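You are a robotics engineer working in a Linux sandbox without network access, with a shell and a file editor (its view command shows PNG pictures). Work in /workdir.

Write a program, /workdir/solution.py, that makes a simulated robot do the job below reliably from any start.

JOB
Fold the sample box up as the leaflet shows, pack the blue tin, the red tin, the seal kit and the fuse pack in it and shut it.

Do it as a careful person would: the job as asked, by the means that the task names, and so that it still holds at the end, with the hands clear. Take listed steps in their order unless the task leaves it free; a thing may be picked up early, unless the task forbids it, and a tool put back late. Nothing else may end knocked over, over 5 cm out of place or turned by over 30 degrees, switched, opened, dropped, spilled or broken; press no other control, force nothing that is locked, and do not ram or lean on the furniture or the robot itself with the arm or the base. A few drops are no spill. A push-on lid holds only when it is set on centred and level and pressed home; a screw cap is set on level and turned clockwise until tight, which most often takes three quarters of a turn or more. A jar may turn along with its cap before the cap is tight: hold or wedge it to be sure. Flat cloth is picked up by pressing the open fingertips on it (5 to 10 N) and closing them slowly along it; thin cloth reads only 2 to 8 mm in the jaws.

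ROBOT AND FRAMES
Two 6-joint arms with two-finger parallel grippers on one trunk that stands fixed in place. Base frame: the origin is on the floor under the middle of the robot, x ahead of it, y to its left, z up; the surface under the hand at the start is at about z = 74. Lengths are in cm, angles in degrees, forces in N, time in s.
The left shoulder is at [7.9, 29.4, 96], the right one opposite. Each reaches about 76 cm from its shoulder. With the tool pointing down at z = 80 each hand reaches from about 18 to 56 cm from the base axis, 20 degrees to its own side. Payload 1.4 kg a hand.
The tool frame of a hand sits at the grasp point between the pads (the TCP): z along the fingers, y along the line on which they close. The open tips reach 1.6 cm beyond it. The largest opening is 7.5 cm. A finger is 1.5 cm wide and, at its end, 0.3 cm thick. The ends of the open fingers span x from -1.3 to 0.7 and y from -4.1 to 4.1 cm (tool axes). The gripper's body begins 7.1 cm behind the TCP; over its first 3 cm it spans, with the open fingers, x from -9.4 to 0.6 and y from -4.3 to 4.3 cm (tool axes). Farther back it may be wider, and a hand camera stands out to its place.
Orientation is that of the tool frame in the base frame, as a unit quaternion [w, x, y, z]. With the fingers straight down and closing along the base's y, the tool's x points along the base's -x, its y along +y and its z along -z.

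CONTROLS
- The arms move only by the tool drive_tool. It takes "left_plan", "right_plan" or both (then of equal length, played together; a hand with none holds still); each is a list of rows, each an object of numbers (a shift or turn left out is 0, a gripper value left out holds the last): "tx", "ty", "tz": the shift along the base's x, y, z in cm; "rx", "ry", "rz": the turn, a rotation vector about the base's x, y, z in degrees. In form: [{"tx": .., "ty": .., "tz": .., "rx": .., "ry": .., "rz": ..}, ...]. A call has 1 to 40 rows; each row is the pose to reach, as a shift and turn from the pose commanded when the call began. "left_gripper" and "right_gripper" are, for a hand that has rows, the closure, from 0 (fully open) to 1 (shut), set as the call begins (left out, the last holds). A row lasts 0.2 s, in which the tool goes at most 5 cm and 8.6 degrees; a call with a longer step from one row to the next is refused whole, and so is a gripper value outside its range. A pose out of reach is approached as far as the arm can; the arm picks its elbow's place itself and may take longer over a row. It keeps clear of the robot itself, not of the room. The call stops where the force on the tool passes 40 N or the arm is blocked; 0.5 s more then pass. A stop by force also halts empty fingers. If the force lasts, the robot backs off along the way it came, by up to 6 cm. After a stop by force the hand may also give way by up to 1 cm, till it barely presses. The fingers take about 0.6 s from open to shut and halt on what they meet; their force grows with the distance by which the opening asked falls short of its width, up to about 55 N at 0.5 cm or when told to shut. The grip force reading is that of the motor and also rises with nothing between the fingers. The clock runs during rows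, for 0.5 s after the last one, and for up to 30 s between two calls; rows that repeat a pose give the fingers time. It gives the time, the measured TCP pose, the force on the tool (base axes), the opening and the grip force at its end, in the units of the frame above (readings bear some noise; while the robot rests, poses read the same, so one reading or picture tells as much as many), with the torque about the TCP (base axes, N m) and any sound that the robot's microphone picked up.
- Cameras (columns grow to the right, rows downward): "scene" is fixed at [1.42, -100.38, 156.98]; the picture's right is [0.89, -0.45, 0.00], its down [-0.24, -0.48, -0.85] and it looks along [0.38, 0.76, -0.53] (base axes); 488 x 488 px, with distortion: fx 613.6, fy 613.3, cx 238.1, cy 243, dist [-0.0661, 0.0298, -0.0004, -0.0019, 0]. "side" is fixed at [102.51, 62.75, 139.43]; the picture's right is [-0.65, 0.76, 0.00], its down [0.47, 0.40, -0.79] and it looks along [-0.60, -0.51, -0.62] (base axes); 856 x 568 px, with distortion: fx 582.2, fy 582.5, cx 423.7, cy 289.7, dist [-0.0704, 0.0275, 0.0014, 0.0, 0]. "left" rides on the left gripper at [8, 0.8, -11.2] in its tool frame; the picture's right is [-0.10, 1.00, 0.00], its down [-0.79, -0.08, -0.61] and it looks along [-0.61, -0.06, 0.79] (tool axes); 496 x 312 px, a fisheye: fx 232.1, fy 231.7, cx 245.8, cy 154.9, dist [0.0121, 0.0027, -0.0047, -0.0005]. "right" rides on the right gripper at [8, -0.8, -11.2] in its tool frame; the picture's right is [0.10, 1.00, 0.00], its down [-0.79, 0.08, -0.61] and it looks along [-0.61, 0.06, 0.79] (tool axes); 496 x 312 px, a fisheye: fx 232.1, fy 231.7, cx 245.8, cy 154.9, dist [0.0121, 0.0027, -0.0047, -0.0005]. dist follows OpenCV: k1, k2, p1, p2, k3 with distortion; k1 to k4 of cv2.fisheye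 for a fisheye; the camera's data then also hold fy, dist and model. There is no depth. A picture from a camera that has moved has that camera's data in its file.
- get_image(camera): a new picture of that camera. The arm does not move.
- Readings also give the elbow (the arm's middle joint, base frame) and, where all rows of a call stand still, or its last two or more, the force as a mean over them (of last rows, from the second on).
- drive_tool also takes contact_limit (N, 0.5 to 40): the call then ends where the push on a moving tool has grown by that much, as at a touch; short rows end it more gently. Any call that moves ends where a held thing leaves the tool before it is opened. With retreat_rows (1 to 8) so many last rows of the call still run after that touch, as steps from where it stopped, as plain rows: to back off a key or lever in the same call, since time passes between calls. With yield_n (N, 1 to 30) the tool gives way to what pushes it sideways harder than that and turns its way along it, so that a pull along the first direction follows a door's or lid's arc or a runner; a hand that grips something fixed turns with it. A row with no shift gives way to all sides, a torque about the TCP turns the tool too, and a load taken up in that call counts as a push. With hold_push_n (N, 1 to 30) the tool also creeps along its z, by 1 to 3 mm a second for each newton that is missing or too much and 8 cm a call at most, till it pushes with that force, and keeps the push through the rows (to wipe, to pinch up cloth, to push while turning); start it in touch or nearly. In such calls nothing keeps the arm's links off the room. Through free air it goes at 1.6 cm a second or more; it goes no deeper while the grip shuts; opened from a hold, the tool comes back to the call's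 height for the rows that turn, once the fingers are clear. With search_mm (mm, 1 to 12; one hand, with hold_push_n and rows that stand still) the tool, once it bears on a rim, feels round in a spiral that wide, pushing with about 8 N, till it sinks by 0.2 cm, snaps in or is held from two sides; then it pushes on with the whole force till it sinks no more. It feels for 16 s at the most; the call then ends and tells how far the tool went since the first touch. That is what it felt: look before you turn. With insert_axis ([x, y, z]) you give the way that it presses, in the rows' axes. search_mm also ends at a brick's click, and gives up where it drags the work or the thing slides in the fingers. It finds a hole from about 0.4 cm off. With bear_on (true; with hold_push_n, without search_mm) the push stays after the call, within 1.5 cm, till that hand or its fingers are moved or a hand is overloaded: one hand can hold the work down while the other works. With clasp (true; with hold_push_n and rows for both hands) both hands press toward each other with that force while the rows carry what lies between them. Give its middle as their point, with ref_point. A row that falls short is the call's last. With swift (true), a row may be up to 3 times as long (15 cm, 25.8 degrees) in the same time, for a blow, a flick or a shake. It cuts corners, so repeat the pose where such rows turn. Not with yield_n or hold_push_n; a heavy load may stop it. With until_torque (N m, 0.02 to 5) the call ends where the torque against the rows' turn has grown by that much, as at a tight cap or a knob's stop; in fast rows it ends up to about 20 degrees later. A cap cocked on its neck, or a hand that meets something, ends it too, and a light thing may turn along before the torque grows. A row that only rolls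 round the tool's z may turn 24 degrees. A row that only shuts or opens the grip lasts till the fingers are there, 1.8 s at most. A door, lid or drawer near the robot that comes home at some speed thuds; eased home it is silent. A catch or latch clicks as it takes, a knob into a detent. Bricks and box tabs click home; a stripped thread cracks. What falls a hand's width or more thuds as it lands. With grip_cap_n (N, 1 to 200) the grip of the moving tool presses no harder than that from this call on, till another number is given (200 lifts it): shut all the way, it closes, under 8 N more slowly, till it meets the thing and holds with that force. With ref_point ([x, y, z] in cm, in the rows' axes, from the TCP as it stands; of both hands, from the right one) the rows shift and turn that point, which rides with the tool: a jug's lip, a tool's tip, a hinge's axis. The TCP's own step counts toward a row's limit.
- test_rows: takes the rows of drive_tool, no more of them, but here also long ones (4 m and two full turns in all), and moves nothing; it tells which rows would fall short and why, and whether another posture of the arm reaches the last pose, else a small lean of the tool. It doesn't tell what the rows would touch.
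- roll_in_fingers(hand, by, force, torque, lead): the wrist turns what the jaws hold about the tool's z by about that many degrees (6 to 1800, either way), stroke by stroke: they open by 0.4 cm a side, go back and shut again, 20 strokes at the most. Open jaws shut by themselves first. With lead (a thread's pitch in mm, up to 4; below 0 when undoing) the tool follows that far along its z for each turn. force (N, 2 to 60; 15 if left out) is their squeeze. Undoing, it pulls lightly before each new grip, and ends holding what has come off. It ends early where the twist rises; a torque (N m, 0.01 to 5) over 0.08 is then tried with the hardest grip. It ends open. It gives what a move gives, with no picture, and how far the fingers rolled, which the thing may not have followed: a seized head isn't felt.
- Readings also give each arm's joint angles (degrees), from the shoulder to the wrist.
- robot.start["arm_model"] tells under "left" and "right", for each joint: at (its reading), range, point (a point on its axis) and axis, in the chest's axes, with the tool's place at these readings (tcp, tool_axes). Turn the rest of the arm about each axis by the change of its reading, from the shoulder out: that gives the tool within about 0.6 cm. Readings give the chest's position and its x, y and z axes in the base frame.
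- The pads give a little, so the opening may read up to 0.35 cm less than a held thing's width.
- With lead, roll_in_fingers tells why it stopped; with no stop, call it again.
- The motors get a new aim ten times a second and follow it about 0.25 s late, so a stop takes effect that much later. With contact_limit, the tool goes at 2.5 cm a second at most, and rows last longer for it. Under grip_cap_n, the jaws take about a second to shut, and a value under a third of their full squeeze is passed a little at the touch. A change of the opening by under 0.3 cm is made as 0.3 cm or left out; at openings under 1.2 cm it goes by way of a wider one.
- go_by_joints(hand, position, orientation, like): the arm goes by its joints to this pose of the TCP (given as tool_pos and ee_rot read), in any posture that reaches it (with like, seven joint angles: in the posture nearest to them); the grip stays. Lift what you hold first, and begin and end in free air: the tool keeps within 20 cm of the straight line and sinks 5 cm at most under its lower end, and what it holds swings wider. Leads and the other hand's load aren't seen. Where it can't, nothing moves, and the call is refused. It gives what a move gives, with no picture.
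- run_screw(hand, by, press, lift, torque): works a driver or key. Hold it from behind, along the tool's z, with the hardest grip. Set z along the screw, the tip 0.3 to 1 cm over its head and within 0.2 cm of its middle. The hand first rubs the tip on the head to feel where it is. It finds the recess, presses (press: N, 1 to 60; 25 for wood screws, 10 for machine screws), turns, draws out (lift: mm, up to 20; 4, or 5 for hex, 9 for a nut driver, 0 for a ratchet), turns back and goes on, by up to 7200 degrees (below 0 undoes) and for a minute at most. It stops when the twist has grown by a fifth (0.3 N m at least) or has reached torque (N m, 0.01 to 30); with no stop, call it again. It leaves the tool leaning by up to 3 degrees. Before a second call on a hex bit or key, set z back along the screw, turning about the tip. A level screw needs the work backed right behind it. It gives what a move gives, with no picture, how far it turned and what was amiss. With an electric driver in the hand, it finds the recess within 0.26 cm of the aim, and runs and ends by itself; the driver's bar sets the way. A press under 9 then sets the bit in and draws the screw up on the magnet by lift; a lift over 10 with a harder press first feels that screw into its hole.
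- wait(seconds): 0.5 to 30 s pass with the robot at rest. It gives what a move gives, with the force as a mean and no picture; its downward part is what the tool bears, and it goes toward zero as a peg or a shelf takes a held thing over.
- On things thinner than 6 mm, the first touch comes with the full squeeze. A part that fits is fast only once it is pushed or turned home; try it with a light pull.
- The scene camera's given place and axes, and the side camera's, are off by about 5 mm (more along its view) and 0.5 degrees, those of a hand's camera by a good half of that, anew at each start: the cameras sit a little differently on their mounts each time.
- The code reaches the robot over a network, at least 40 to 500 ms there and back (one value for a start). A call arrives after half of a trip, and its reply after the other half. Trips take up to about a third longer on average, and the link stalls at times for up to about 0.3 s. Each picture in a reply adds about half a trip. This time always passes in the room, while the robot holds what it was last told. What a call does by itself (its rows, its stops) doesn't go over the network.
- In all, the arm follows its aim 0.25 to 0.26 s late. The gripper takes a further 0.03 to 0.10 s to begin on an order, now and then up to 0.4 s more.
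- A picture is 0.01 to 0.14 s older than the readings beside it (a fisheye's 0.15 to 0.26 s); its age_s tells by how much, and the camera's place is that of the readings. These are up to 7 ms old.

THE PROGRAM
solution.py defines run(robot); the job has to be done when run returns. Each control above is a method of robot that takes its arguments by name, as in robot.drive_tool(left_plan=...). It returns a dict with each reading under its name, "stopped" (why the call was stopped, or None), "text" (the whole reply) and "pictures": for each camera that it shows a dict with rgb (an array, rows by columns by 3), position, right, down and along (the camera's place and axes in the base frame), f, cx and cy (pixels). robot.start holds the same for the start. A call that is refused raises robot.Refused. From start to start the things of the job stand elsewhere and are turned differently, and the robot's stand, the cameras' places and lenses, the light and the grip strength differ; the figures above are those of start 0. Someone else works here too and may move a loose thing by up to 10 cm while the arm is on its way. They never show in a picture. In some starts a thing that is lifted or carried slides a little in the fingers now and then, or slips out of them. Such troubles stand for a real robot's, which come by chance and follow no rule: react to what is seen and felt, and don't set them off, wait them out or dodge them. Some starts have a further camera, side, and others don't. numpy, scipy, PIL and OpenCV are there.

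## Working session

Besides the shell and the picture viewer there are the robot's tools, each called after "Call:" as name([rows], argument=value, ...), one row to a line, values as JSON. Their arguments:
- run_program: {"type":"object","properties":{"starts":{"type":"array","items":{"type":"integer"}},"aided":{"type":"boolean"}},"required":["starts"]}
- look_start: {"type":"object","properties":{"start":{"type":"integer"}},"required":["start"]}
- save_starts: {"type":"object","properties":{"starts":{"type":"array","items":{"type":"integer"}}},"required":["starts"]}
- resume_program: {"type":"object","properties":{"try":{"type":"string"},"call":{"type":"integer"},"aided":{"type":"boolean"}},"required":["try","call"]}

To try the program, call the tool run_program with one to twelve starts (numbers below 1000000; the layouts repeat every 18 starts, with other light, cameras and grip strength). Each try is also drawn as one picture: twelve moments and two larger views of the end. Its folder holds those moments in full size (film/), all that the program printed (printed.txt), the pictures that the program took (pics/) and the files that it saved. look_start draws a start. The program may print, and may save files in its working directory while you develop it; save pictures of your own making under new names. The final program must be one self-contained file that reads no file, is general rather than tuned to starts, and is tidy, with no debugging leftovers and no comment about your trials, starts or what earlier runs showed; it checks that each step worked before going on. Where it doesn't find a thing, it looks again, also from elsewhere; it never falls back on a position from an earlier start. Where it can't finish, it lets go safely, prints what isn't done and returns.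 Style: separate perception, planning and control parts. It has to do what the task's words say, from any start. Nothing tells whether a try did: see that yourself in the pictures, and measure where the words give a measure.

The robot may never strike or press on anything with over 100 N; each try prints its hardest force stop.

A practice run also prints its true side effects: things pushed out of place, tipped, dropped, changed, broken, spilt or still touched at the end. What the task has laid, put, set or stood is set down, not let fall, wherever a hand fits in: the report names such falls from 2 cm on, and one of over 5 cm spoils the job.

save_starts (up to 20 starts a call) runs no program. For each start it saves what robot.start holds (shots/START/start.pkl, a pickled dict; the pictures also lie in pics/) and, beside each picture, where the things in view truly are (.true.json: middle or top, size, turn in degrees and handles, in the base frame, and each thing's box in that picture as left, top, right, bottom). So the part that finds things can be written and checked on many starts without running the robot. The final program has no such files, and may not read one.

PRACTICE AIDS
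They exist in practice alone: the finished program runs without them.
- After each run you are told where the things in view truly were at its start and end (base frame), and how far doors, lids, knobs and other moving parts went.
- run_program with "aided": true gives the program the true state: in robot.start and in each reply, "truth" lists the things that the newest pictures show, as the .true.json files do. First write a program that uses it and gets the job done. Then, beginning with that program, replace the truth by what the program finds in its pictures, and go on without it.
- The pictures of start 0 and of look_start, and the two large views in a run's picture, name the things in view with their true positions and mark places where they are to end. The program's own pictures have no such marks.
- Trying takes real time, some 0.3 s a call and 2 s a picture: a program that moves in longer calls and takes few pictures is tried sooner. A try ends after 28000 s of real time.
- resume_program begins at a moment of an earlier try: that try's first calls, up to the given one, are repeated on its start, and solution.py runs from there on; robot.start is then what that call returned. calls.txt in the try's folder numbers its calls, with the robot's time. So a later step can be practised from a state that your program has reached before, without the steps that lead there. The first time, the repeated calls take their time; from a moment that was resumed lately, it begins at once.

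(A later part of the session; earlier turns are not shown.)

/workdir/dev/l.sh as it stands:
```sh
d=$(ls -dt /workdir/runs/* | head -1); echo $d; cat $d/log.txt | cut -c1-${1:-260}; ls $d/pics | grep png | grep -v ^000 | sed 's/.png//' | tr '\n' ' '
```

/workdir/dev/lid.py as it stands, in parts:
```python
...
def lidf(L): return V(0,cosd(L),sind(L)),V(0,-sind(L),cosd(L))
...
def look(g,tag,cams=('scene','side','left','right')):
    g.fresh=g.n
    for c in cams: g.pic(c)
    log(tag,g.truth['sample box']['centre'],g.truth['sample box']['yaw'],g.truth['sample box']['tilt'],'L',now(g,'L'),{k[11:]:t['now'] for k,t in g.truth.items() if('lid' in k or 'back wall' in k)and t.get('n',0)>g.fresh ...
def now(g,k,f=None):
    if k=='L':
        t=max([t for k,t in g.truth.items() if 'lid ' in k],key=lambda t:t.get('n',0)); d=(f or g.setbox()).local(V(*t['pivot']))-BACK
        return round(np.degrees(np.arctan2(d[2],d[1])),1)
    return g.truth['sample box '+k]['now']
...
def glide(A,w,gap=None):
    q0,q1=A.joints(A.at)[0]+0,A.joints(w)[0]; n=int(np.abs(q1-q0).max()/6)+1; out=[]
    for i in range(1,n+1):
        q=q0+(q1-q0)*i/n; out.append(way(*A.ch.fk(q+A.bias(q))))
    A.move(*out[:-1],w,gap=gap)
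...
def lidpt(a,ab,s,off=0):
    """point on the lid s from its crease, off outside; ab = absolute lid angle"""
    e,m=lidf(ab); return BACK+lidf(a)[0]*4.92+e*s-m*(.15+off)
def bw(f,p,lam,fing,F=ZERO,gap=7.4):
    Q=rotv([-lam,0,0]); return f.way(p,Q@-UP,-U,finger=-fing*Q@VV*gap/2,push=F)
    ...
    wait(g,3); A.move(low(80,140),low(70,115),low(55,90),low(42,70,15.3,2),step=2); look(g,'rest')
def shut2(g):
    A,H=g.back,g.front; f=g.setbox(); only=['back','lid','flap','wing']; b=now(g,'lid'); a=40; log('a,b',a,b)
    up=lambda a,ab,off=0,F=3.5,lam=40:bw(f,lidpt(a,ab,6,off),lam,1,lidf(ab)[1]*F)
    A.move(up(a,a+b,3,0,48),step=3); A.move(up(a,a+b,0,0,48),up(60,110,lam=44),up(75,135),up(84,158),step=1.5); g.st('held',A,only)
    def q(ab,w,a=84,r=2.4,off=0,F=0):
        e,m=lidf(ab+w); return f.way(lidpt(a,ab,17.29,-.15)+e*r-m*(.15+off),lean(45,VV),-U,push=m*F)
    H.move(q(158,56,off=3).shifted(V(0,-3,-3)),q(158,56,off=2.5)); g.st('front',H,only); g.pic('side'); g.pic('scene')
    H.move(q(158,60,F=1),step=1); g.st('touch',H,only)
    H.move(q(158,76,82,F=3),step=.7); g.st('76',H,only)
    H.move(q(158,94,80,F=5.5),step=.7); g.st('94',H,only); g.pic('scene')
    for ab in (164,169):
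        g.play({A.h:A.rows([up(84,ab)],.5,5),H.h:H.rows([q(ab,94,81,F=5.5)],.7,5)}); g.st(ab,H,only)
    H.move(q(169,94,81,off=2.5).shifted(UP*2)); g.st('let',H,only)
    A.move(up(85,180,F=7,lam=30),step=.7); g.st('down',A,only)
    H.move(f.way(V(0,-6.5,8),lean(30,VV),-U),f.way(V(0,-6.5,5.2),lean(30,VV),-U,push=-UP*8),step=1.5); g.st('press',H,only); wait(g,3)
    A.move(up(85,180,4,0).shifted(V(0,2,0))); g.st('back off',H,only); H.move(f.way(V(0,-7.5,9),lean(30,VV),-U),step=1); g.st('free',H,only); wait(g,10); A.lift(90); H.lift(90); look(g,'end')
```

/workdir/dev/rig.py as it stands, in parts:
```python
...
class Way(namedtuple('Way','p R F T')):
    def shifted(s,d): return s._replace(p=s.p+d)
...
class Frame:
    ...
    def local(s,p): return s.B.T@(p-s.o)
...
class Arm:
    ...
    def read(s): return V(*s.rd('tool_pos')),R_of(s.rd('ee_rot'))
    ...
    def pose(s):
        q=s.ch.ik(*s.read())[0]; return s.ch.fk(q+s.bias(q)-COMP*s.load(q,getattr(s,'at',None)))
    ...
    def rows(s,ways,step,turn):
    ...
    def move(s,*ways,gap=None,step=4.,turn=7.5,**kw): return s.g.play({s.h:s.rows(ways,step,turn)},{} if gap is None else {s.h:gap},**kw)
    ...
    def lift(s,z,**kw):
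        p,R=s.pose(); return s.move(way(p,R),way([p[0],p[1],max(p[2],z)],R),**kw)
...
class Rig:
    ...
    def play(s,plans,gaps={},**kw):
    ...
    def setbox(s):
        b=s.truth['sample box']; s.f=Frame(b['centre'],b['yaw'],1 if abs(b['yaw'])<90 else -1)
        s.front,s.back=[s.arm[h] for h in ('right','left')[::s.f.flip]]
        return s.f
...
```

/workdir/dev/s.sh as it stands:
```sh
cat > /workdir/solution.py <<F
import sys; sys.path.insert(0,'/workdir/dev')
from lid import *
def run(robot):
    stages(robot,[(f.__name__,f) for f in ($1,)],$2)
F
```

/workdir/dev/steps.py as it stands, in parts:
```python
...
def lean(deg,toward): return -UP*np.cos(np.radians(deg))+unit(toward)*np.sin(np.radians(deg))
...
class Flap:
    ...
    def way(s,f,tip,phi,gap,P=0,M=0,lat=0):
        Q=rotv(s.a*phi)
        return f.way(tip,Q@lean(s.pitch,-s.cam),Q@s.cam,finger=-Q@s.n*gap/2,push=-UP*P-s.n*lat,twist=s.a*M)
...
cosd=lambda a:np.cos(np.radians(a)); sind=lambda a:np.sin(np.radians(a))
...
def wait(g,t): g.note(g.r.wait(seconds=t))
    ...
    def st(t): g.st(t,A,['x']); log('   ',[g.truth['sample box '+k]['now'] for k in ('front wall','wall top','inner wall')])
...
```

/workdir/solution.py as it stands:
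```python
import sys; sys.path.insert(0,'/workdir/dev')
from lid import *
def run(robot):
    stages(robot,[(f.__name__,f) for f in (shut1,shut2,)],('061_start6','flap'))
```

Call:
resume_program(try="061_start6", call=284, aided=true)

```text
start 6: the program ran to its end; ended at 677 s after 42 calls; force stops 0; side effects: sample box lid is still touched; sample box is still touched; picture: runs/062_start6/film.png
truly, at the start (base frame, cm): sample box middle [39.1, -6.4, 74.1], turned 10.0 degrees; blue tin middle [49.8, -34.0, 74.9], turned -15.0 degrees; sample box inside top [39.0, -6.2, 74.3], turned 10.0 degrees; red tin middle [41.3, -41.3, 74.9], turned -170.0 degrees; seal kit middle [56.4, 25.5, 74.9], turned 14.0 degrees; fuse pack middle [43.1, 35.6, 74.9], turned 116.0 degrees; sample box inner wall middle [41.9, -23.3, 74.1], turned to 0.0 degrees (shut 90.0, open 0.0); sample box back wall middle [37.1, 5.1, 74.1], turned to -0.0 degrees (shut 90.0, open 0.0); sample box lid middle [35.3, 16.0, 74.1], turned to 0.0 degrees (shut 90.0, open 0.0); sample box wall top middle [41.4, -20.6, 74.1], turned to -0.0 degrees (shut 90.0, open 0.0); sample box left lid wing middle [24.3, 14.5, 74.1], turned to 0.0 degrees (shut 90.0, open 0.0); sample box front wall middle [41.0, -17.9, 74.1], turned to -0.0 degrees (shut 90.0, open 0.0); sample box left back ear middle [25.2, 3.0, 74.1], turned to 0.0 degrees (shut 90.0, open 0.0); sample box left front ear middle [29.1, -20.0, 74.1], turned to -0.0 degrees (shut 90.0, open 0.0); sample box right lid wing middle [46.2, 18.2, 74.1], turned to 0.0 degrees (shut 90.0, open 0.0); sample box lid flap middle [33.5, 26.5, 74.1], turned to 0.0 degrees (shut 90.0, open 0.0)
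truly, at the end (base frame, cm): sample box middle [38.5, -10.0, 83.4], turned 1.0 degrees; blue tin middle [49.8, -34.0, 74.9], turned -15.0 degrees; sample box inside top [38.5, -9.8, 83.2], turned 1.0 degrees; red tin middle [41.3, -41.3, 74.9], turned -170.0 degrees; seal kit middle [56.7, 25.8, 74.9], turned 15.0 degrees; fuse pack middle [43.1, 35.6, 74.9], turned 116.0 degrees; sample box lid flap middle [37.8, 8.2, 90.5], turned to 55.9 degrees (shut 90.0, open 0.0); sample box inner wall middle [37.9, -10.6, 92.2], turned to 100.2 degrees (shut 90.0, open 0.0); sample box front wall middle [37.9, -11.0, 92.8], turned to 89.5 degrees (shut 90.0, open 0.0); sample box wall top middle [37.8, -8.5, 93.4], turned to 78.8 degrees (shut 90.0, open 0.0); sample box lid middle [38.5, 3.4, 81.8], turned to 48.3 degrees (shut 90.0, open 0.0); sample box right lid wing middle [47.8, 2.3, 83.9], turned to 81.9 degrees (shut 90.0, open 0.0); sample box right side middle [48.1, -7.6, 84.9], turned to 88.7 degrees (shut 90.0, open 0.0); sample box left lid wing middle [28.9, 2.0, 82.6], turned to 81.8 degrees (shut 90.0, open 0.0); sample box left side middle [28.7, -7.9, 83.6], turned to 88.7 degrees (shut 90.0, open 0.0); sample box back wall middle [39.0, -4.4, 74.9], turned to 72.7 degrees (shut 90.0, open 0.0)
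truly, parts that move: sample box inner wall turns from 90 (shut) to 0 (open) degrees: 0 at the start, 0 to 103.2 on the way, 100.2 at the end; sample box back wall turns from 90 (shut) to 0 (open) degrees: -0 at the start, -0 to 84 on the way, 72.7 at the end; sample box lid turns from 90 (shut) to 0 (open) degrees: 0 at the start, -2.3 to 66.8 on the way, 48.3 at the end; sample box wall top turns from 90 (shut) to 0 (open) degrees: -0 at the start, -0 to 79.2 on the way, 78.8 at the end; sample box left lid wing turns from 90 (shut) to 0 (open) degrees: 0 at the start, 0 to 142.5 on the way, 81.8 at the end; sample box front wall turns from 90 (shut) to 0 (open) degrees: -0 at the start, -0 to 89.8 on the way, 89.5 at the end; sample box left back ear turns from 90 (shut) to 0 (open) degrees: 0 at the start, 0 to 89.1 on the way, 87.4 at the end; sample box left front ear turns from 90 (shut) to 0 (open) degrees: -0 at the start, -0 to 89.6 on the way, 89.6 at the end
ckpt shut1 302
ckpt shut2 326
```

```bash
cd /workdir; sh dev/l.sh 330
```

```text
/workdir/runs/062_start6
== shut1
up tip [-0.24  7.68 23.2 ] err 0.3 1 F [ 5. -3.  2.] gap 7.37 0 [38.3, -4.8, 74.5] 2.0 2 {-wing: 82, lid: 6, flap: 56, +wing: 82}
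110 tip [-0.14  1.95 22.3 ] err 0.4 1 F [ 2. -3.  0.] gap 7.37 0 [38.3, -4.6, 75.3] 2.0 7 {-wing: 82, lid: 11, flap: 54, +wing: 82}
130 tip [-0.07 -2.71 19.66] err 0.4 0 F [ 8. -4. -2.] gap 7.37 0 [38.3, -4.5, 75.6] 2.0 9 {-wing: 82, lid: 34, flap: 54, +wing: 82}
145 tip [-0.1  -5.22 16.56] err 0.6 0 F [ 5. -4. -1.] gap 7.37 0 [38.3, -4.5, 75.6] 2.0 9 {-wing: 86, lid: 53, flap: 54, +wing: 86}
158 tip [-0.05 -6.36 13.43] err 0.7 1 F [ 8. -7. -1.] gap 7.37 0 [38.3, -4.9, 74.2] 2.0  {-wing: 87, lid: 67, flap: 54, +wing: 87}
rest [38.3, -4.9, 74.1] 2.0 0 L 62.8 {'lid': 32.5, 'left lid wing': 81.9, 'right lid wing': 81.9, 'lid flap': 54.6}
ckpt shut1 302 t 631.0
== shut2
a,b 40 32.5
held tip [-0.25 13.56 10.51] err 5.4 5 F [  8. -16. -27.] gap 7.39 1 [37.6, -10.8, 79.3] -2.0 34 {back: 34, -wing: 82, lid: 66, flap: 69, +wing: 82}
front tip [ 1.63 -0.78 12.12] err 0.4 0 F [1. 2. 2.] gap 0.00 44 [36.8, -14.0, 85.2] -4.0 84 {-wing: 82, lid: 40, flap: 56, +wing: 82}
touch tip [ 1.72 -0.72 10.27] err 0.2 1 F [-0.  1. -1.] gap 0.00 44 [37.0, -12.5, 85.4] -3.0 93 {back: 67, -wing: 82, lid: 42, flap: 56, +wing: 82}
76 tip [ 1.47 -0.94  9.66] err 0.2 0 F [ 0.  2. -1.] gap 0.00 44 [37.1, -11.4, 85.6] -3.0 98 {back: 69, -wing: 82, lid: 46, flap: 56, +wing: 82}
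94 tip [ 1.21 -1.15  9.62] err 1.0 2 F [-1.  1. -1.] gap 0.00 44 [37.2, -9.7, 85.5] -3.0 109 {back: 75, -wing: 82, lid: 50, flap: 56, +wing: 82}
164 tip [ 1.13 -2.01  8.3 ] err 1.5 2 F [-0. -0. -1.] gap 0.00 44 [37.3, -8.9, 85.5] -3.0 113 {back: 75, -wing: 82, lid: 50, flap: 56, +wing: 82}
169 tip [ 1.14 -2.58  7.3 ] err 2.0 3 F [ 0.  1. -2.] gap 0.00 44 [37.3, -8.2, 84.9] -3.0 119 {back: 84, -wing: 82, lid: 46, flap: 56, +wing: 82}
let tip [ 1.23 -0.42  7.98] err 0.4 1 F [-1. -1.  3.] gap 0.00 45 [37.1, -14.3, 85.3] -3.0 82 {back: 57, -wing: 82, lid: 36, flap: 56, +wing: 82}
down tip [ 0.03 17.5   1.96] err 1.8 3 F [ 3. -0. -3.] gap 7.35 0 [37.2, -14.3, 85.3] -2.0 83 {back: 57, -wing: 82, lid: 37, flap: 56, +wing: 82}
press tip [ 1.01 -1.25  3.25] err 2.7 6 F [ 6.  4. -3.] gap 0.00 45 [37.3, -12.2, 85.3] -2.0 96 {back: 71, -wing: 82, lid: 37, flap: 56, +wing: 82}
back off tip [ 1.02 -1.04  3.24] err 2.7 6 F [ 0.  2. -1.] gap 0.00 45 [37.3, -12.4, 85.2] -2.0 87 {back: 65, -wing: 82, lid: 43, flap: 56, +wing: 82}
free tip [ 1.22 -0.64  8.4 ] err 0.7 2 F [0. 0. 1.] gap 0.00 45 [37.1, -12.1, 86.4] -1.0 90 {back: 64, -wing: 82, lid: 44, flap: 56, +wing: 82}
end [38.5, -10.0, 83.4] 1.0 70 L 58.6 {'back wall': 72.7, 'lid': 48.3, 'left lid wing': 81.8, 'right lid wing': 81.9, 'lid flap': 55.9}
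ckpt shut2 326 t 675.1
342_right 358_scene 359_side 360_left 361_right 365_side 366_scene 370_scene 382_scene 383_side 384_left 385_right 
```

```bash
cd /workdir/dev; python3 - <<'E'
s=open('lid.py').read()
s=s.replace("A.move(up(a,a+b,3,0,48),step=3); A.move(up(a,a+b,0,0,48),up(60,110,lam=44)","A.move(A.at.shifted(f.B@V(0,10,3))); glide(A,up(a,a+b,6,0,55)); A.move(up(a,a+b,2,0,55)); g.st('near',A,only); A.move(up(a,a+b,0,0,55),up(60,110,lam=48)").replace("a=40;","a=37;")
open('lid.py','w').write(s)
E
sh s.sh shut2 "('062_start6','shut1')"
```

```text
(no output)
```

Call:
resume_program(try="062_start6", call=302, aided=true)

```text
start 6: the program ran to its end; ended at 680 s after 26 calls; force stops 0; side effects: none; picture: runs/063_start6/film.png
truly, at the start (base frame, cm): sample box middle [39.1, -6.4, 74.1], turned 10.0 degrees; blue tin middle [49.8, -34.0, 74.9], turned -15.0 degrees; sample box inside top [39.0, -6.2, 74.3], turned 10.0 degrees; red tin middle [41.3, -41.3, 74.9], turned -170.0 degrees; seal kit middle [56.4, 25.5, 74.9], turned 14.0 degrees; fuse pack middle [43.1, 35.6, 74.9], turned 116.0 degrees; sample box inner wall middle [41.9, -23.3, 74.1], turned to 0.0 degrees (shut 90.0, open 0.0); sample box back wall middle [37.1, 5.1, 74.1], turned to -0.0 degrees (shut 90.0, open 0.0); sample box lid middle [35.3, 16.0, 74.1], turned to 0.0 degrees (shut 90.0, open 0.0); sample box wall top middle [41.4, -20.6, 74.1], turned to -0.0 degrees (shut 90.0, open 0.0); sample box left lid wing middle [24.3, 14.5, 74.1], turned to 0.0 degrees (shut 90.0, open 0.0); sample box front wall middle [41.0, -17.9, 74.1], turned to -0.0 degrees (shut 90.0, open 0.0); sample box left back ear middle [25.2, 3.0, 74.1], turned to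 0.0 degrees (shut 90.0, open 0.0); sample box left front ear middle [29.1, -20.0, 74.1], turned to -0.0 degrees (shut 90.0, open 0.0); sample box right lid wing middle [46.2, 18.2, 74.1], turned to 0.0 degrees (shut 90.0, open 0.0); sample box lid flap middle [33.5, 26.5, 74.1], turned to 0.0 degrees (shut 90.0, open 0.0)
truly, at the end (base frame, cm): sample box middle [38.3, -4.1, 74.2], turned 2.0 degrees; blue tin middle [49.8, -34.0, 74.9], turned -15.0 degrees; sample box inside top [38.3, -3.9, 74.3], turned 2.0 degrees; red tin middle [41.3, -41.3, 74.9], turned -170.0 degrees; seal kit middle [56.7, 25.8, 74.9], turned 15.0 degrees; fuse pack middle [43.1, 35.6, 74.9], turned 116.0 degrees; sample box lid flap middle [38.5, -11.4, 87.6], turned to 29.5 degrees (shut 90.0, open 0.0); sample box lid middle [38.3, -1.9, 83.3], turned to 66.6 degrees (shut 90.0, open 0.0); sample box wall top middle [38.6, -12.9, 79.1], turned to 78.8 degrees (shut 90.0, open 0.0); sample box inner wall middle [38.6, -12.5, 76.8], turned to 100.2 degrees (shut 90.0, open 0.0); sample box front wall middle [38.6, -13.2, 76.6], turned to 89.5 degrees (shut 90.0, open 0.0); sample box back wall middle [38.0, 5.4, 76.6], turned to 83.7 degrees (shut 90.0, open 0.0); sample box right lid wing middle [47.6, -2.8, 81.8], turned to 87.0 degrees (shut 90.0, open 0.0); sample box left lid wing middle [29.0, -3.4, 81.8], turned to 87.0 degrees (shut 90.0, open 0.0); sample box left back ear middle [31.1, 4.6, 76.6], turned to 89.1 degrees (shut 90.0, open 0.0); sample box right side middle [48.0, -3.8, 76.6], turned to 89.0 degrees (shut 90.0, open 0.0)
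truly, parts that move: sample box inner wall turns from 90 (shut) to 0 (open) degrees: 0 at the start, 0 to 101.3 on the way, 100.2 at the end; sample box back wall turns from 90 (shut) to 0 (open) degrees: -0 at the start, -0 to 90.6 on the way, 83.7 at the end; sample box lid turns from 90 (shut) to 0 (open) degrees: 0 at the start, -0.9 to 88.2 on the way, 66.6 at the end; sample box wall top turns from 90 (shut) to 0 (open) degrees: -0 at the start, -0 to 79.1 on the way, 78.8 at the end; sample box left lid wing turns from 90 (shut) to 0 (open) degrees: 0 at the start, 0 to 87.4 on the way, 87 at the end; sample box front wall turns from 90 (shut) to 0 (open) degrees: -0 at the start, -0 to 90 on the way, 89.5 at the end; sample box left back ear turns from 90 (shut) to 0 (open) degrees: 0 at the start, 0 to 91.3 on the way, 89.1 at the end; sample box left front ear turns from 90 (shut) to 0 (open) degrees: -0 at the start, -0 to 89.6 on the way, 89.6 at the end
ckpt shut2 328
```

```bash
cd /workdir; sh dev/l.sh 330
```

```text
/workdir/runs/063_start6
== shut2
a,b 37 32.5
near tip [ 0.09 19.59  4.69] err 0.4 0 F [-5. -1.  1.] gap 7.37 0 [38.3, -4.9, 74.1] 2.0  {back: 40, -wing: 82, lid: 31, +wing: 82}
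held tip [-0.13  7.34  4.92] err 0.4 1 F [ 5. -3. -4.] gap 7.39 1 [38.3, -4.9, 74.1] 2.0  {back: 90, lid: 66, flap: 54, +wing: 87}
front tip [-0.07 -9.97 12.03] err 0.4 0 F [0. 1. 2.] gap 0.00 44 [38.3, -4.9, 74.1] 2.0  {back: 90, -wing: 87, lid: 66, flap: 54, +wing: 87}
touch tip [ 0.07 -8.72 10.36] err 0.4 1 F [ 1.  2. -3.] gap 0.00 44 [38.4, -4.8, 74.1] 2.0  {back: 90, lid: 68, flap: 61, +wing: 87}
76 tip [ 0.1  -8.38  9.75] err 0.5 1 F [-0.  4. -3.] gap 0.00 44 [38.4, -4.7, 74.1] 2.0  {back: 90, lid: 69, flap: 75, +wing: 87}
94 tip [-0.   -7.73  9.2 ] err 0.3 1 F [ 1.  5. -3.] gap 0.00 44 [38.4, -4.4, 74.1] 2.0  {back: 86, lid: 76, flap: 85, +wing: 87}
164 tip [ 0.04 -8.1   7.95] err 0.5 1 F [ 1.  4. -2.] gap 0.00 45 [38.3, -4.0, 74.1] 2.0  {back: 86, lid: 80, flap: 79, +wing: 87}
169 tip [ 0.02 -8.1   7.79] err 1.8 3 F [ 2.  8. -7.] gap 0.00 45 [38.3, -4.0, 74.1] 2.0  {back: 86, lid: 80, flap: 79, +wing: 87}
let tip [ -0.42 -10.66   7.92] err 0.5 1 F [ 5. -1.  0.] gap 0.00 44 [38.3, -4.0, 74.1] 2.0  {back: 88, lid: 81, flap: 56, +wing: 87}
down tip [-0.05  6.52  3.72] err 0.7 0 F [ 3. -3. -9.] gap 7.39 1 [38.4, -4.0, 74.1] 2.0  {back: 91, lid: 86, flap: 42, +wing: 88}
press tip [-0.25 -8.    5.62] err 0.7 2 F [ -2.   2. -10.] gap 0.00 45 [38.4, -4.0, 74.1] 2.0  {back: 90, lid: 88, flap: 12, +wing: 88}
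back off tip [-0.25 -8.    5.61] err 0.7 1 F [  2.   2. -11.] gap 0.00 45 [38.4, -4.0, 74.1] 2.0  {back: 90, lid: 88, flap: 12, +wing: 88}
free tip [-0.27 -8.19  8.69] err 0.4 1 F [ 1. -0.  5.] gap 0.00 44 [38.3, -4.1, 74.2] 2.0  {back: 86, lid: 82, flap: 29, +wing: 87}
end [38.3, -4.1, 74.2] 2.0 0 L 127.1 {'back wall': 83.7, 'lid': 66.6, 'left lid wing': 87.0, 'right lid wing': 87.0, 'lid flap': 29.5}
ckpt shut2 328 t 678.2
362_right 369_side 370_scene 374_scene 386_scene 387_side 388_left 389_right 
```

```bash
cd /workdir/dev; python3 - <<'E'
s=open('lid.py').read()
a=s.index("def shut2")
s=s[:a]+'''def shut2(g):
    A,H=g.back,g.front; f=g.setbox(); only=['back','lid','flap','wing']; b=now(g,'lid'); a=37; log('a,b',a,b)
    up=lambda a,ab,off=0,F=3.5,lam=40:bw(f,lidpt(a,ab,6,off),lam,1,lidf(ab)[1]*F)
    def seat(ab,lam,F=3.5,B=0):
        s=(7.4*cosd(lam)-.2)/-cosd(ab); return bw(f,lidpt(90,ab,s),lam,1,lidf(ab)[1]*F-VV*B)
    A.move(A.at.shifted(f.B@V(0,10,3))); glide(A,up(a,a+b,6,0,55)); A.move(up(a,a+b,2,0,55)); A.move(up(a,a+b,0,0,55),up(60,110,lam=48),up(75,135),seat(156,40),step=1.5); g.st('held',A,only)
    def q(ab,w,a=89,r=2.8,off=0,F=0,d=0):
        e,m=lidf(ab+w); return f.way(lidpt(a,ab,17.29,-.15)+e*r-m*(.15+off)+VV*d,lean(45,VV),-U,push=m*F)
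    both=lambda wa,wh:g.play({A.h:A.rows([wa],.5,5),H.h:H.rows([wh],.7,5)})
    H.move(q(156,56,off=3).shifted(V(0,-3,-3)),q(156,56,off=2.5))
    H.move(q(156,60,F=1),step=1); g.st('touch',H,only)
    both(seat(156,40,B=1),q(156,78,F=3.5)); g.st('78',H,only)
    d=0
    for k in range(3):
        both(seat(156,40,B=3),q(156,98,F=6,d=d)); g.st('98',H,only)
        vb=f.local(A.tip(3.7*np.sign(A.pose()[1][:,1]@f.B@VV)))[1]-9.3; x=q(156,98); e=f.local(x.p+x.R@TIP)[1]+vb-f.local(H.tip())[1]; log('vb',vb,'short',e); d+=e
        if e<.2: break
    for ab in (163,169):
        both(seat(ab,40,B=3),q(ab,98,F=6,d=d)); g.st(ab,H,only)
    both(seat(171,38,F=5),q(169,94,off=2.5).shifted(UP*2)); g.st('let',H,only)
    A.move(seat(180,30,F=7),step=.7); g.st('down',A,only)
    H.move(f.way(V(0,-6.5,8),lean(30,VV),-U),f.way(V(0,-6.5,5.2),lean(30,VV),-U,push=-UP*8),step=1.5); g.st('press',H,only); wait(g,3)
    A.move(up(85,180,4,0).shifted(V(0,2,0))); g.st('back off',H,only); H.move(f.way(V(0,-7.5,9),lean(30,VV),-U),step=1); g.st('free',H,only); wait(g,10); A.lift(90); H.lift(90); look(g,'end')
'''
open('lid.py','w').write(s)
E
```

```text
(no output)
```

Call:
resume_program(try="062_start6", call=302, aided=true)

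```text
start 6: the program ran to its end; ended at 682 s after 25 calls; force stops 0; side effects: none; picture: runs/064_start6/film.png
truly, at the start (base frame, cm): sample box middle [39.1, -6.4, 74.1], turned 10.0 degrees; blue tin middle [49.8, -34.0, 74.9], turned -15.0 degrees; sample box inside top [39.0, -6.2, 74.3], turned 10.0 degrees; red tin middle [41.3, -41.3, 74.9], turned -170.0 degrees; seal kit middle [56.4, 25.5, 74.9], turned 14.0 degrees; fuse pack middle [43.1, 35.6, 74.9], turned 116.0 degrees; sample box inner wall middle [41.9, -23.3, 74.1], turned to 0.0 degrees (shut 90.0, open 0.0); sample box back wall middle [37.1, 5.1, 74.1], turned to -0.0 degrees (shut 90.0, open 0.0); sample box lid middle [35.3, 16.0, 74.1], turned to 0.0 degrees (shut 90.0, open 0.0); sample box wall top middle [41.4, -20.6, 74.1], turned to -0.0 degrees (shut 90.0, open 0.0); sample box left lid wing middle [24.3, 14.5, 74.1], turned to 0.0 degrees (shut 90.0, open 0.0); sample box front wall middle [41.0, -17.9, 74.1], turned to -0.0 degrees (shut 90.0, open 0.0); sample box left back ear middle [25.2, 3.0, 74.1], turned to 0.0 degrees (shut 90.0, open 0.0); sample box left front ear middle [29.1, -20.0, 74.1], turned to -0.0 degrees (shut 90.0, open 0.0); sample box right lid wing middle [46.2, 18.2, 74.1], turned to 0.0 degrees (shut 90.0, open 0.0); sample box lid flap middle [33.5, 26.5, 74.1], turned to 0.0 degrees (shut 90.0, open 0.0)
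truly, at the end (base frame, cm): sample box middle [38.5, -4.4, 74.2], turned 2.0 degrees; blue tin middle [49.8, -34.0, 74.9], turned -15.0 degrees; sample box inside top [38.5, -4.3, 74.3], turned 2.0 degrees; red tin middle [41.3, -41.3, 74.9], turned -170.0 degrees; seal kit middle [56.7, 25.8, 74.9], turned 15.0 degrees; fuse pack middle [43.1, 35.6, 74.9], turned 116.0 degrees; sample box lid flap middle [38.8, -11.8, 87.6], turned to 28.8 degrees (shut 90.0, open 0.0); sample box lid middle [38.5, -2.3, 83.3], turned to 66.7 degrees (shut 90.0, open 0.0); sample box wall top middle [38.9, -13.3, 79.1], turned to 78.8 degrees (shut 90.0, open 0.0); sample box inner wall middle [38.9, -12.9, 76.8], turned to 100.2 degrees (shut 90.0, open 0.0); sample box front wall middle [38.9, -13.6, 76.6], turned to 89.5 degrees (shut 90.0, open 0.0); sample box back wall middle [38.2, 5.0, 76.6], turned to 83.7 degrees (shut 90.0, open 0.0); sample box right lid wing middle [47.8, -3.1, 81.8], turned to 86.9 degrees (shut 90.0, open 0.0); sample box left back ear middle [31.3, 4.2, 76.6], turned to 89.1 degrees (shut 90.0, open 0.0); sample box left lid wing middle [29.2, -3.9, 81.8], turned to 86.9 degrees (shut 90.0, open 0.0); sample box right side middle [48.2, -4.1, 76.6], turned to 89.0 degrees (shut 90.0, open 0.0)
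truly, parts that move: sample box inner wall turns from 90 (shut) to 0 (open) degrees: 0 at the start, 0 to 100.2 on the way, 100.2 at the end; sample box back wall turns from 90 (shut) to 0 (open) degrees: -0 at the start, -0 to 90.6 on the way, 83.7 at the end; sample box lid turns from 90 (shut) to 0 (open) degrees: 0 at the start, 0 to 88.3 on the way, 66.7 at the end; sample box wall top turns from 90 (shut) to 0 (open) degrees: -0 at the start, -0 to 78.8 on the way, 78.8 at the end; sample box left lid wing turns from 90 (shut) to 0 (open) degrees: 0 at the start, 0 to 87.6 on the way, 86.9 at the end; sample box front wall turns from 90 (shut) to 0 (open) degrees: -0 at the start, -0 to 90 on the way, 89.5 at the end; sample box left back ear turns from 90 (shut) to 0 (open) degrees: 0 at the start, 0 to 93.1 on the way, 89.1 at the end; sample box left front ear turns from 90 (shut) to 0 (open) degrees: -0 at the start, -0 to -0 on the way, -0 at the end
ckpt shut2 327
```

```bash
cd /workdir; sh dev/l.sh 330
```

```text
/workdir/runs/064_start6
== shut2
a,b 37 32.5
held tip [-0.12  7.17  4.84] err 0.7 1 F [ 8. -5. -5.] gap 7.37 0 [38.3, -4.9, 74.1] 2.0  {back: 90, -wing: 87, lid: 68, flap: 54, +wing: 87}
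touch tip [ 0.06 -9.04 10.67] err 0.2 1 F [ 0.  0. -1.] gap 0.00 45 [38.3, -4.9, 74.1] 2.0  {back: 90, -wing: 87, lid: 68, flap: 54, +wing: 87}
78 tip [ 0.01 -8.53  9.97] err 0.2 0 F [-1.  2. -2.] gap 0.00 44 [38.4, -4.9, 74.1] 2.0  {back: 90, -wing: 87, lid: 69, flap: 66, +wing: 87}
98 tip [ 0.07 -7.98  9.49] err 0.2 0 F [ 3.  5. -1.] gap 0.00 45 [38.3, -4.6, 74.1] 2.0  {back: 89, -wing: 87, lid: 71, flap: 86, +wing: 87}
vb 0.49062252756286107 short 0.6944081057070868
98 tip [-0.1  -7.59  9.41] err 0.2 0 F [ 4.  6. -3.] gap 0.00 44 [38.4, -4.3, 74.2] 2.0  {back: 86, -wing: 87, lid: 78, flap: 79, +wing: 87}
vb 0.7082480837975211 short 0.22807281953882175
98 tip [-0.11 -7.56  9.42] err 0.4 0 F [ 3.  8. -2.] gap 0.00 45 [38.4, -4.3, 74.2] 2.0  {back: 86, -wing: 87, lid: 78, flap: 76, +wing: 87}
vb 0.7283757342676562 short 0.21510180795437162
163 tip [-0.14 -8.06  8.02] err 0.7 1 F [-0.  7. -3.] gap 0.00 44 [38.5, -3.8, 74.2] 3.0  {back: 86, lid: 81, flap: 73, +wing: 87}
169 tip [-0.15 -8.02  7.79] err 2.2 2 F [  1.  10. -10.] gap 0.00 44 [38.5, -3.8, 74.1] 3.0  {back: 86, lid: 82, flap: 72, +wing: 87}
let tip [ -0.63 -11.54   7.69] err 0.3 1 F [ 3. -3.  3.] gap 0.00 45 [38.5, -3.9, 74.1] 3.0  {back: 88, lid: 86, flap: 51, +wing: 87}
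down tip [-0.04  6.35  3.75] err 0.8 0 F [ 5. -5. -8.] gap 7.39 1 [38.6, -4.4, 74.1] 2.0  {back: 91, lid: 86, flap: 41, +wing: 88}
press tip [-0.27 -7.58  5.58] err 0.7 2 F [  5.   3. -12.] gap 0.00 44 [38.6, -4.4, 74.1] 2.0  {back: 90, lid: 88, flap: 12, +wing: 88}
back off tip [-0.27 -7.57  5.61] err 0.7 1 F [  3.   2. -12.] gap 0.00 45 [38.6, -4.4, 74.1] 2.0  {back: 90, -wing: 88, lid: 88, flap: 12, +wing: 88}
free tip [-0.38 -7.92  8.7 ] err 0.3 1 F [ 0. -0.  2.] gap 0.00 45 [38.5, -4.4, 74.1] 2.0  {back: 86, -wing: 87, lid: 82, flap: 28, +wing: 87}
end [38.5, -4.4, 74.2] 2.0 0 L 127.5 {'back wall': 83.7, 'lid': 66.7, 'left lid wing': 86.9, 'right lid wing': 86.9, 'lid flap': 28.8}
ckpt shut2 327 t 680.1
363_right 386_scene 387_side 388_left 389_right 
```

```bash
cd /workdir/dev; python3 - <<'E'
s=open('lid.py').read()
a=s.index("    def q(ab,w,a=89"); b=s.index("    A.move(seat(180,30,F=7)")
s=s[:a]+'''    q=lambda v,z,F=0,D=0:f.way(V(0,v,z),lean(14,VV),-U,push=VV*F-UP*D)
    both=lambda wa,wh:g.play({A.h:A.rows([wa],.5,5),H.h:H.rows([wh],.7,5)})
    H.move(q(-13.5,6.8)); g.st('front',H,only)
    both(seat(156,40,B=.5),q(-9.4,6.7,2)); g.st('half',H,only)
    d=0
    for k in range(3):
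        both(seat(156,40,B=2),q(-7.9+d,6.6,4.5)); g.st('in',H,only)
        vb=f.local(A.tip(3.7*np.sign(A.pose()[1][:,1]@f.B@VV)))[1]-9.5; e=-7.9+vb-f.local(H.tip())[1]; log('vb',vb,'short',e); d+=e
        if e<.2: break
    for ab,F,z in ((163,6,6.2),(169,8,6.0)):
        both(seat(ab,40,F,B=2),q(-7.9+d,z,4.5)); g.st(ab,H,only)
    both(seat(171,38,F=7),q(-10,7.5)); g.st('let',H,only)
'''+s[b:]
open('lid.py','w').write(s)
E
```

```text
(no output)
```

Call:
resume_program(try="062_start6", call=302, aided=true)

```text
start 6: the program ran to its end; ended at 680 s after 22 calls; force stops 0; side effects: sample box lid is still touched; picture: runs/065_start6/film.png
truly, at the start (base frame, cm): sample box middle [39.1, -6.4, 74.1], turned 10.0 degrees; blue tin middle [49.8, -34.0, 74.9], turned -15.0 degrees; sample box inside top [39.0, -6.2, 74.3], turned 10.0 degrees; red tin middle [41.3, -41.3, 74.9], turned -170.0 degrees; seal kit middle [56.4, 25.5, 74.9], turned 14.0 degrees; fuse pack middle [43.1, 35.6, 74.9], turned 116.0 degrees; sample box inner wall middle [41.9, -23.3, 74.1], turned to 0.0 degrees (shut 90.0, open 0.0); sample box back wall middle [37.1, 5.1, 74.1], turned to -0.0 degrees (shut 90.0, open 0.0); sample box lid middle [35.3, 16.0, 74.1], turned to 0.0 degrees (shut 90.0, open 0.0); sample box wall top middle [41.4, -20.6, 74.1], turned to -0.0 degrees (shut 90.0, open 0.0); sample box left lid wing middle [24.3, 14.5, 74.1], turned to 0.0 degrees (shut 90.0, open 0.0); sample box front wall middle [41.0, -17.9, 74.1], turned to -0.0 degrees (shut 90.0, open 0.0); sample box left back ear middle [25.2, 3.0, 74.1], turned to 0.0 degrees (shut 90.0, open 0.0); sample box left front ear middle [29.1, -20.0, 74.1],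 turned to -0.0 degrees (shut 90.0, open 0.0); sample box right lid wing middle [46.2, 18.2, 74.1], turned to 0.0 degrees (shut 90.0, open 0.0); sample box lid flap middle [33.5, 26.5, 74.1], turned to 0.0 degrees (shut 90.0, open 0.0)
truly, at the end (base frame, cm): sample box middle [38.2, -7.4, 74.1], turned 1.0 degrees; blue tin middle [49.8, -34.0, 74.9], turned -15.0 degrees; sample box inside top [38.2, -7.2, 74.3], turned 1.0 degrees; red tin middle [41.3, -41.3, 74.9], turned -170.0 degrees; seal kit middle [56.7, 25.8, 74.9], turned 15.0 degrees; fuse pack middle [43.1, 35.6, 74.9], turned 116.0 degrees; sample box lid middle [38.1, 1.7, 86.6], turned to 48.2 degrees (shut 90.0, open 0.0); sample box lid flap middle [38.2, -2.8, 95.2], turned to 64.1 degrees (shut 90.0, open 0.0); sample box right lid wing middle [47.6, 0.0, 86.4], turned to 81.9 degrees (shut 90.0, open 0.0); sample box wall top middle [38.4, -16.2, 79.1], turned to 80.2 degrees (shut 90.0, open 0.0); sample box left lid wing middle [28.7, -0.3, 86.4], turned to 81.9 degrees (shut 90.0, open 0.0); sample box inner wall middle [38.4, -15.9, 76.8], turned to 98.8 degrees (shut 90.0, open 0.0); sample box back wall middle [38.1, 3.0, 76.3], turned to 59.0 degrees (shut 90.0, open 0.0); sample box front wall middle [38.4, -16.6, 76.6], turned to 89.5 degrees (shut 90.0, open 0.0); sample box right back ear middle [45.1, 1.7, 76.7], turned to 86.9 degrees (shut 90.0, open 0.0); sample box left back ear middle [31.1, 1.5, 76.7], turned to 86.9 degrees (shut 90.0, open 0.0)
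truly, parts that move: sample box inner wall turns from 90 (shut) to 0 (open) degrees: 0 at the start, 0 to 100.2 on the way, 98.8 at the end; sample box back wall turns from 90 (shut) to 0 (open) degrees: -0 at the start, -0 to 90.5 on the way, 59 at the end; sample box lid turns from 90 (shut) to 0 (open) degrees: 0 at the start, 0 to 75.7 on the way, 48.2 at the end; sample box wall top turns from 90 (shut) to 0 (open) degrees: -0 at the start, -0 to 80.2 on the way, 80.2 at the end; sample box left lid wing turns from 90 (shut) to 0 (open) degrees: 0 at the start, 0 to 86.9 on the way, 81.9 at the end; sample box front wall turns from 90 (shut) to 0 (open) degrees: -0 at the start, -0 to 89.5 on the way, 89.5 at the end; sample box left back ear turns from 90 (shut) to 0 (open) degrees: 0 at the start, 0 to 90.1 on the way, 86.9 at the end; sample box left front ear turns from 90 (shut) to 0 (open) degrees: -0 at the start, -0 to -0 on the way, -0 at the end
ckpt shut2 324
```

```bash
cd /workdir; sh dev/l.sh 330
```

```text
/workdir/runs/065_start6
== shut2
a,b 37 32.5
held tip [-0.18  7.33  4.81] err 0.9 1 F [ 3. -3. -3.] gap 7.37 0 [38.3, -4.9, 74.1] 2.0  {back: 90, -wing: 87, lid: 68, flap: 54, +wing: 87}
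front tip [ -0.27 -13.46   6.45] err 0.4 1 F [3. 1. 1.] gap 0.00 44 [38.3, -5.0, 74.1] 2.0  {back: 90, -wing: 87, lid: 68, flap: 54, +wing: 87}
half tip [-0.09 -9.29  6.57] err 0.4 0 F [2. 3. 2.] gap 0.00 45 [38.3, -5.4, 74.1] 2.0  {back: 90, -wing: 87, lid: 65, flap: 77, +wing: 87}
in tip [-0.21 -6.76  6.7 ] err 0.4 1 F [3. 5. 0.] gap 0.00 44 [38.4, -5.7, 74.1] 2.0  {back: 90, -wing: 87, lid: 61, flap: 111, +wing: 87}
vb 0.0048139852511681624 short -0.33076572930195525
163 tip [-0.16 -6.65  6.62] err 0.9 1 F [ 0.  2. -1.] gap 0.00 44 [38.4, -5.7, 74.1] 2.0  {back: 90, -wing: 87, lid: 61, flap: 112, +wing: 87}
169 tip [-0.16 -6.75  6.4 ] err 0.8 1 F [-1.  4. -1.] gap 0.00 44 [38.4, -5.7, 74.1] 2.0  {back: 90, -wing: 87, lid: 62, flap: 112, +wing: 87}
let tip [-0.09 -9.7   6.93] err 0.7 1 F [-0.  2.  3.] gap 0.00 45 [38.4, -5.7, 74.1] 2.0  {back: 90, -wing: 87, lid: 65, flap: 71, +wing: 87}
down tip [-0.15  7.49  5.13] err 1.8 3 F [  5.  -8. -13.] gap 7.39 1 [38.4, -5.7, 74.1] 2.0  {back: 90, -wing: 87, lid: 67, flap: 57, +wing: 87}
press tip [-0.06 -7.43  3.97] err 2.0 5 F [ 0.  1. -5.] gap 0.00 44 [38.4, -5.7, 74.1] 2.0  {back: 90, lid: 71, flap: 102, +wing: 87}
back off tip [-0.06 -7.45  3.96] err 1.9 5 F [-1.  2. -6.] gap 0.00 45 [38.4, -5.6, 74.1] 2.0  {back: 86, lid: 76, flap: 96, +wing: 87}
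free tip [-0.06 -7.13  8.64] err 0.4 1 F [ 6. -1.  1.] gap 0.00 44 [38.2, -5.3, 74.1] 2.0  {back: 80, -wing: 86, lid: 59, flap: 64, +wing: 86}
end [38.2, -7.4, 74.1] 1.0 0 L 89.9 {'back wall': 59.0, 'lid': 48.2, 'left lid wing': 81.9, 'right lid wing': 81.9, 'lid flap': 64.1}
ckpt shut2 324 t 677.7
363_right 383_scene 384_side 385_left 386_right 
```

```bash
cd /workdir; ls; ls dev; wc -l dev/*.py; ls runs | tail -10; cat solution.py
```

```text
dev
pics
runs
shots
solution.py
start0
view
__pycache__
cal1.py
cal2.py
cal3.py
cal_all.pkl
cam.py
ctl.py
geo.py
grip.py
joints.txt
kfit.py
kin.py
l.sh
lid.py
log.txt
model.py
mont.py
ov.py
rig.py
s.sh
scan1.py
steps.py
t.py
tips.py
top.py
v.py
   13 dev/cal1.py
   30 dev/cal2.py
   30 dev/cal3.py
   42 dev/cam.py
  130 dev/ctl.py
   26 dev/geo.py
   15 dev/grip.py
   14 dev/kfit.py
   46 dev/kin.py
   91 dev/lid.py
   65 dev/model.py
   14 dev/mont.py
   13 dev/ov.py
  157 dev/rig.py
   19 dev/scan1.py
  195 dev/steps.py
   17 dev/t.py
   24 dev/tips.py
   14 dev/top.py
   16 dev/v.py
  971 total
056_start6
057_start6
058_start6
059_start6
060_start6
061_start6
062_start6
063_start6
064_start6
065_start6
import sys; sys.path.insert(0,'/workdir/dev')
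from lid import *
def run(robot):
    stages(robot,[(f.__name__,f) for f in (shut2,)],('062_start6','shut1'))
```

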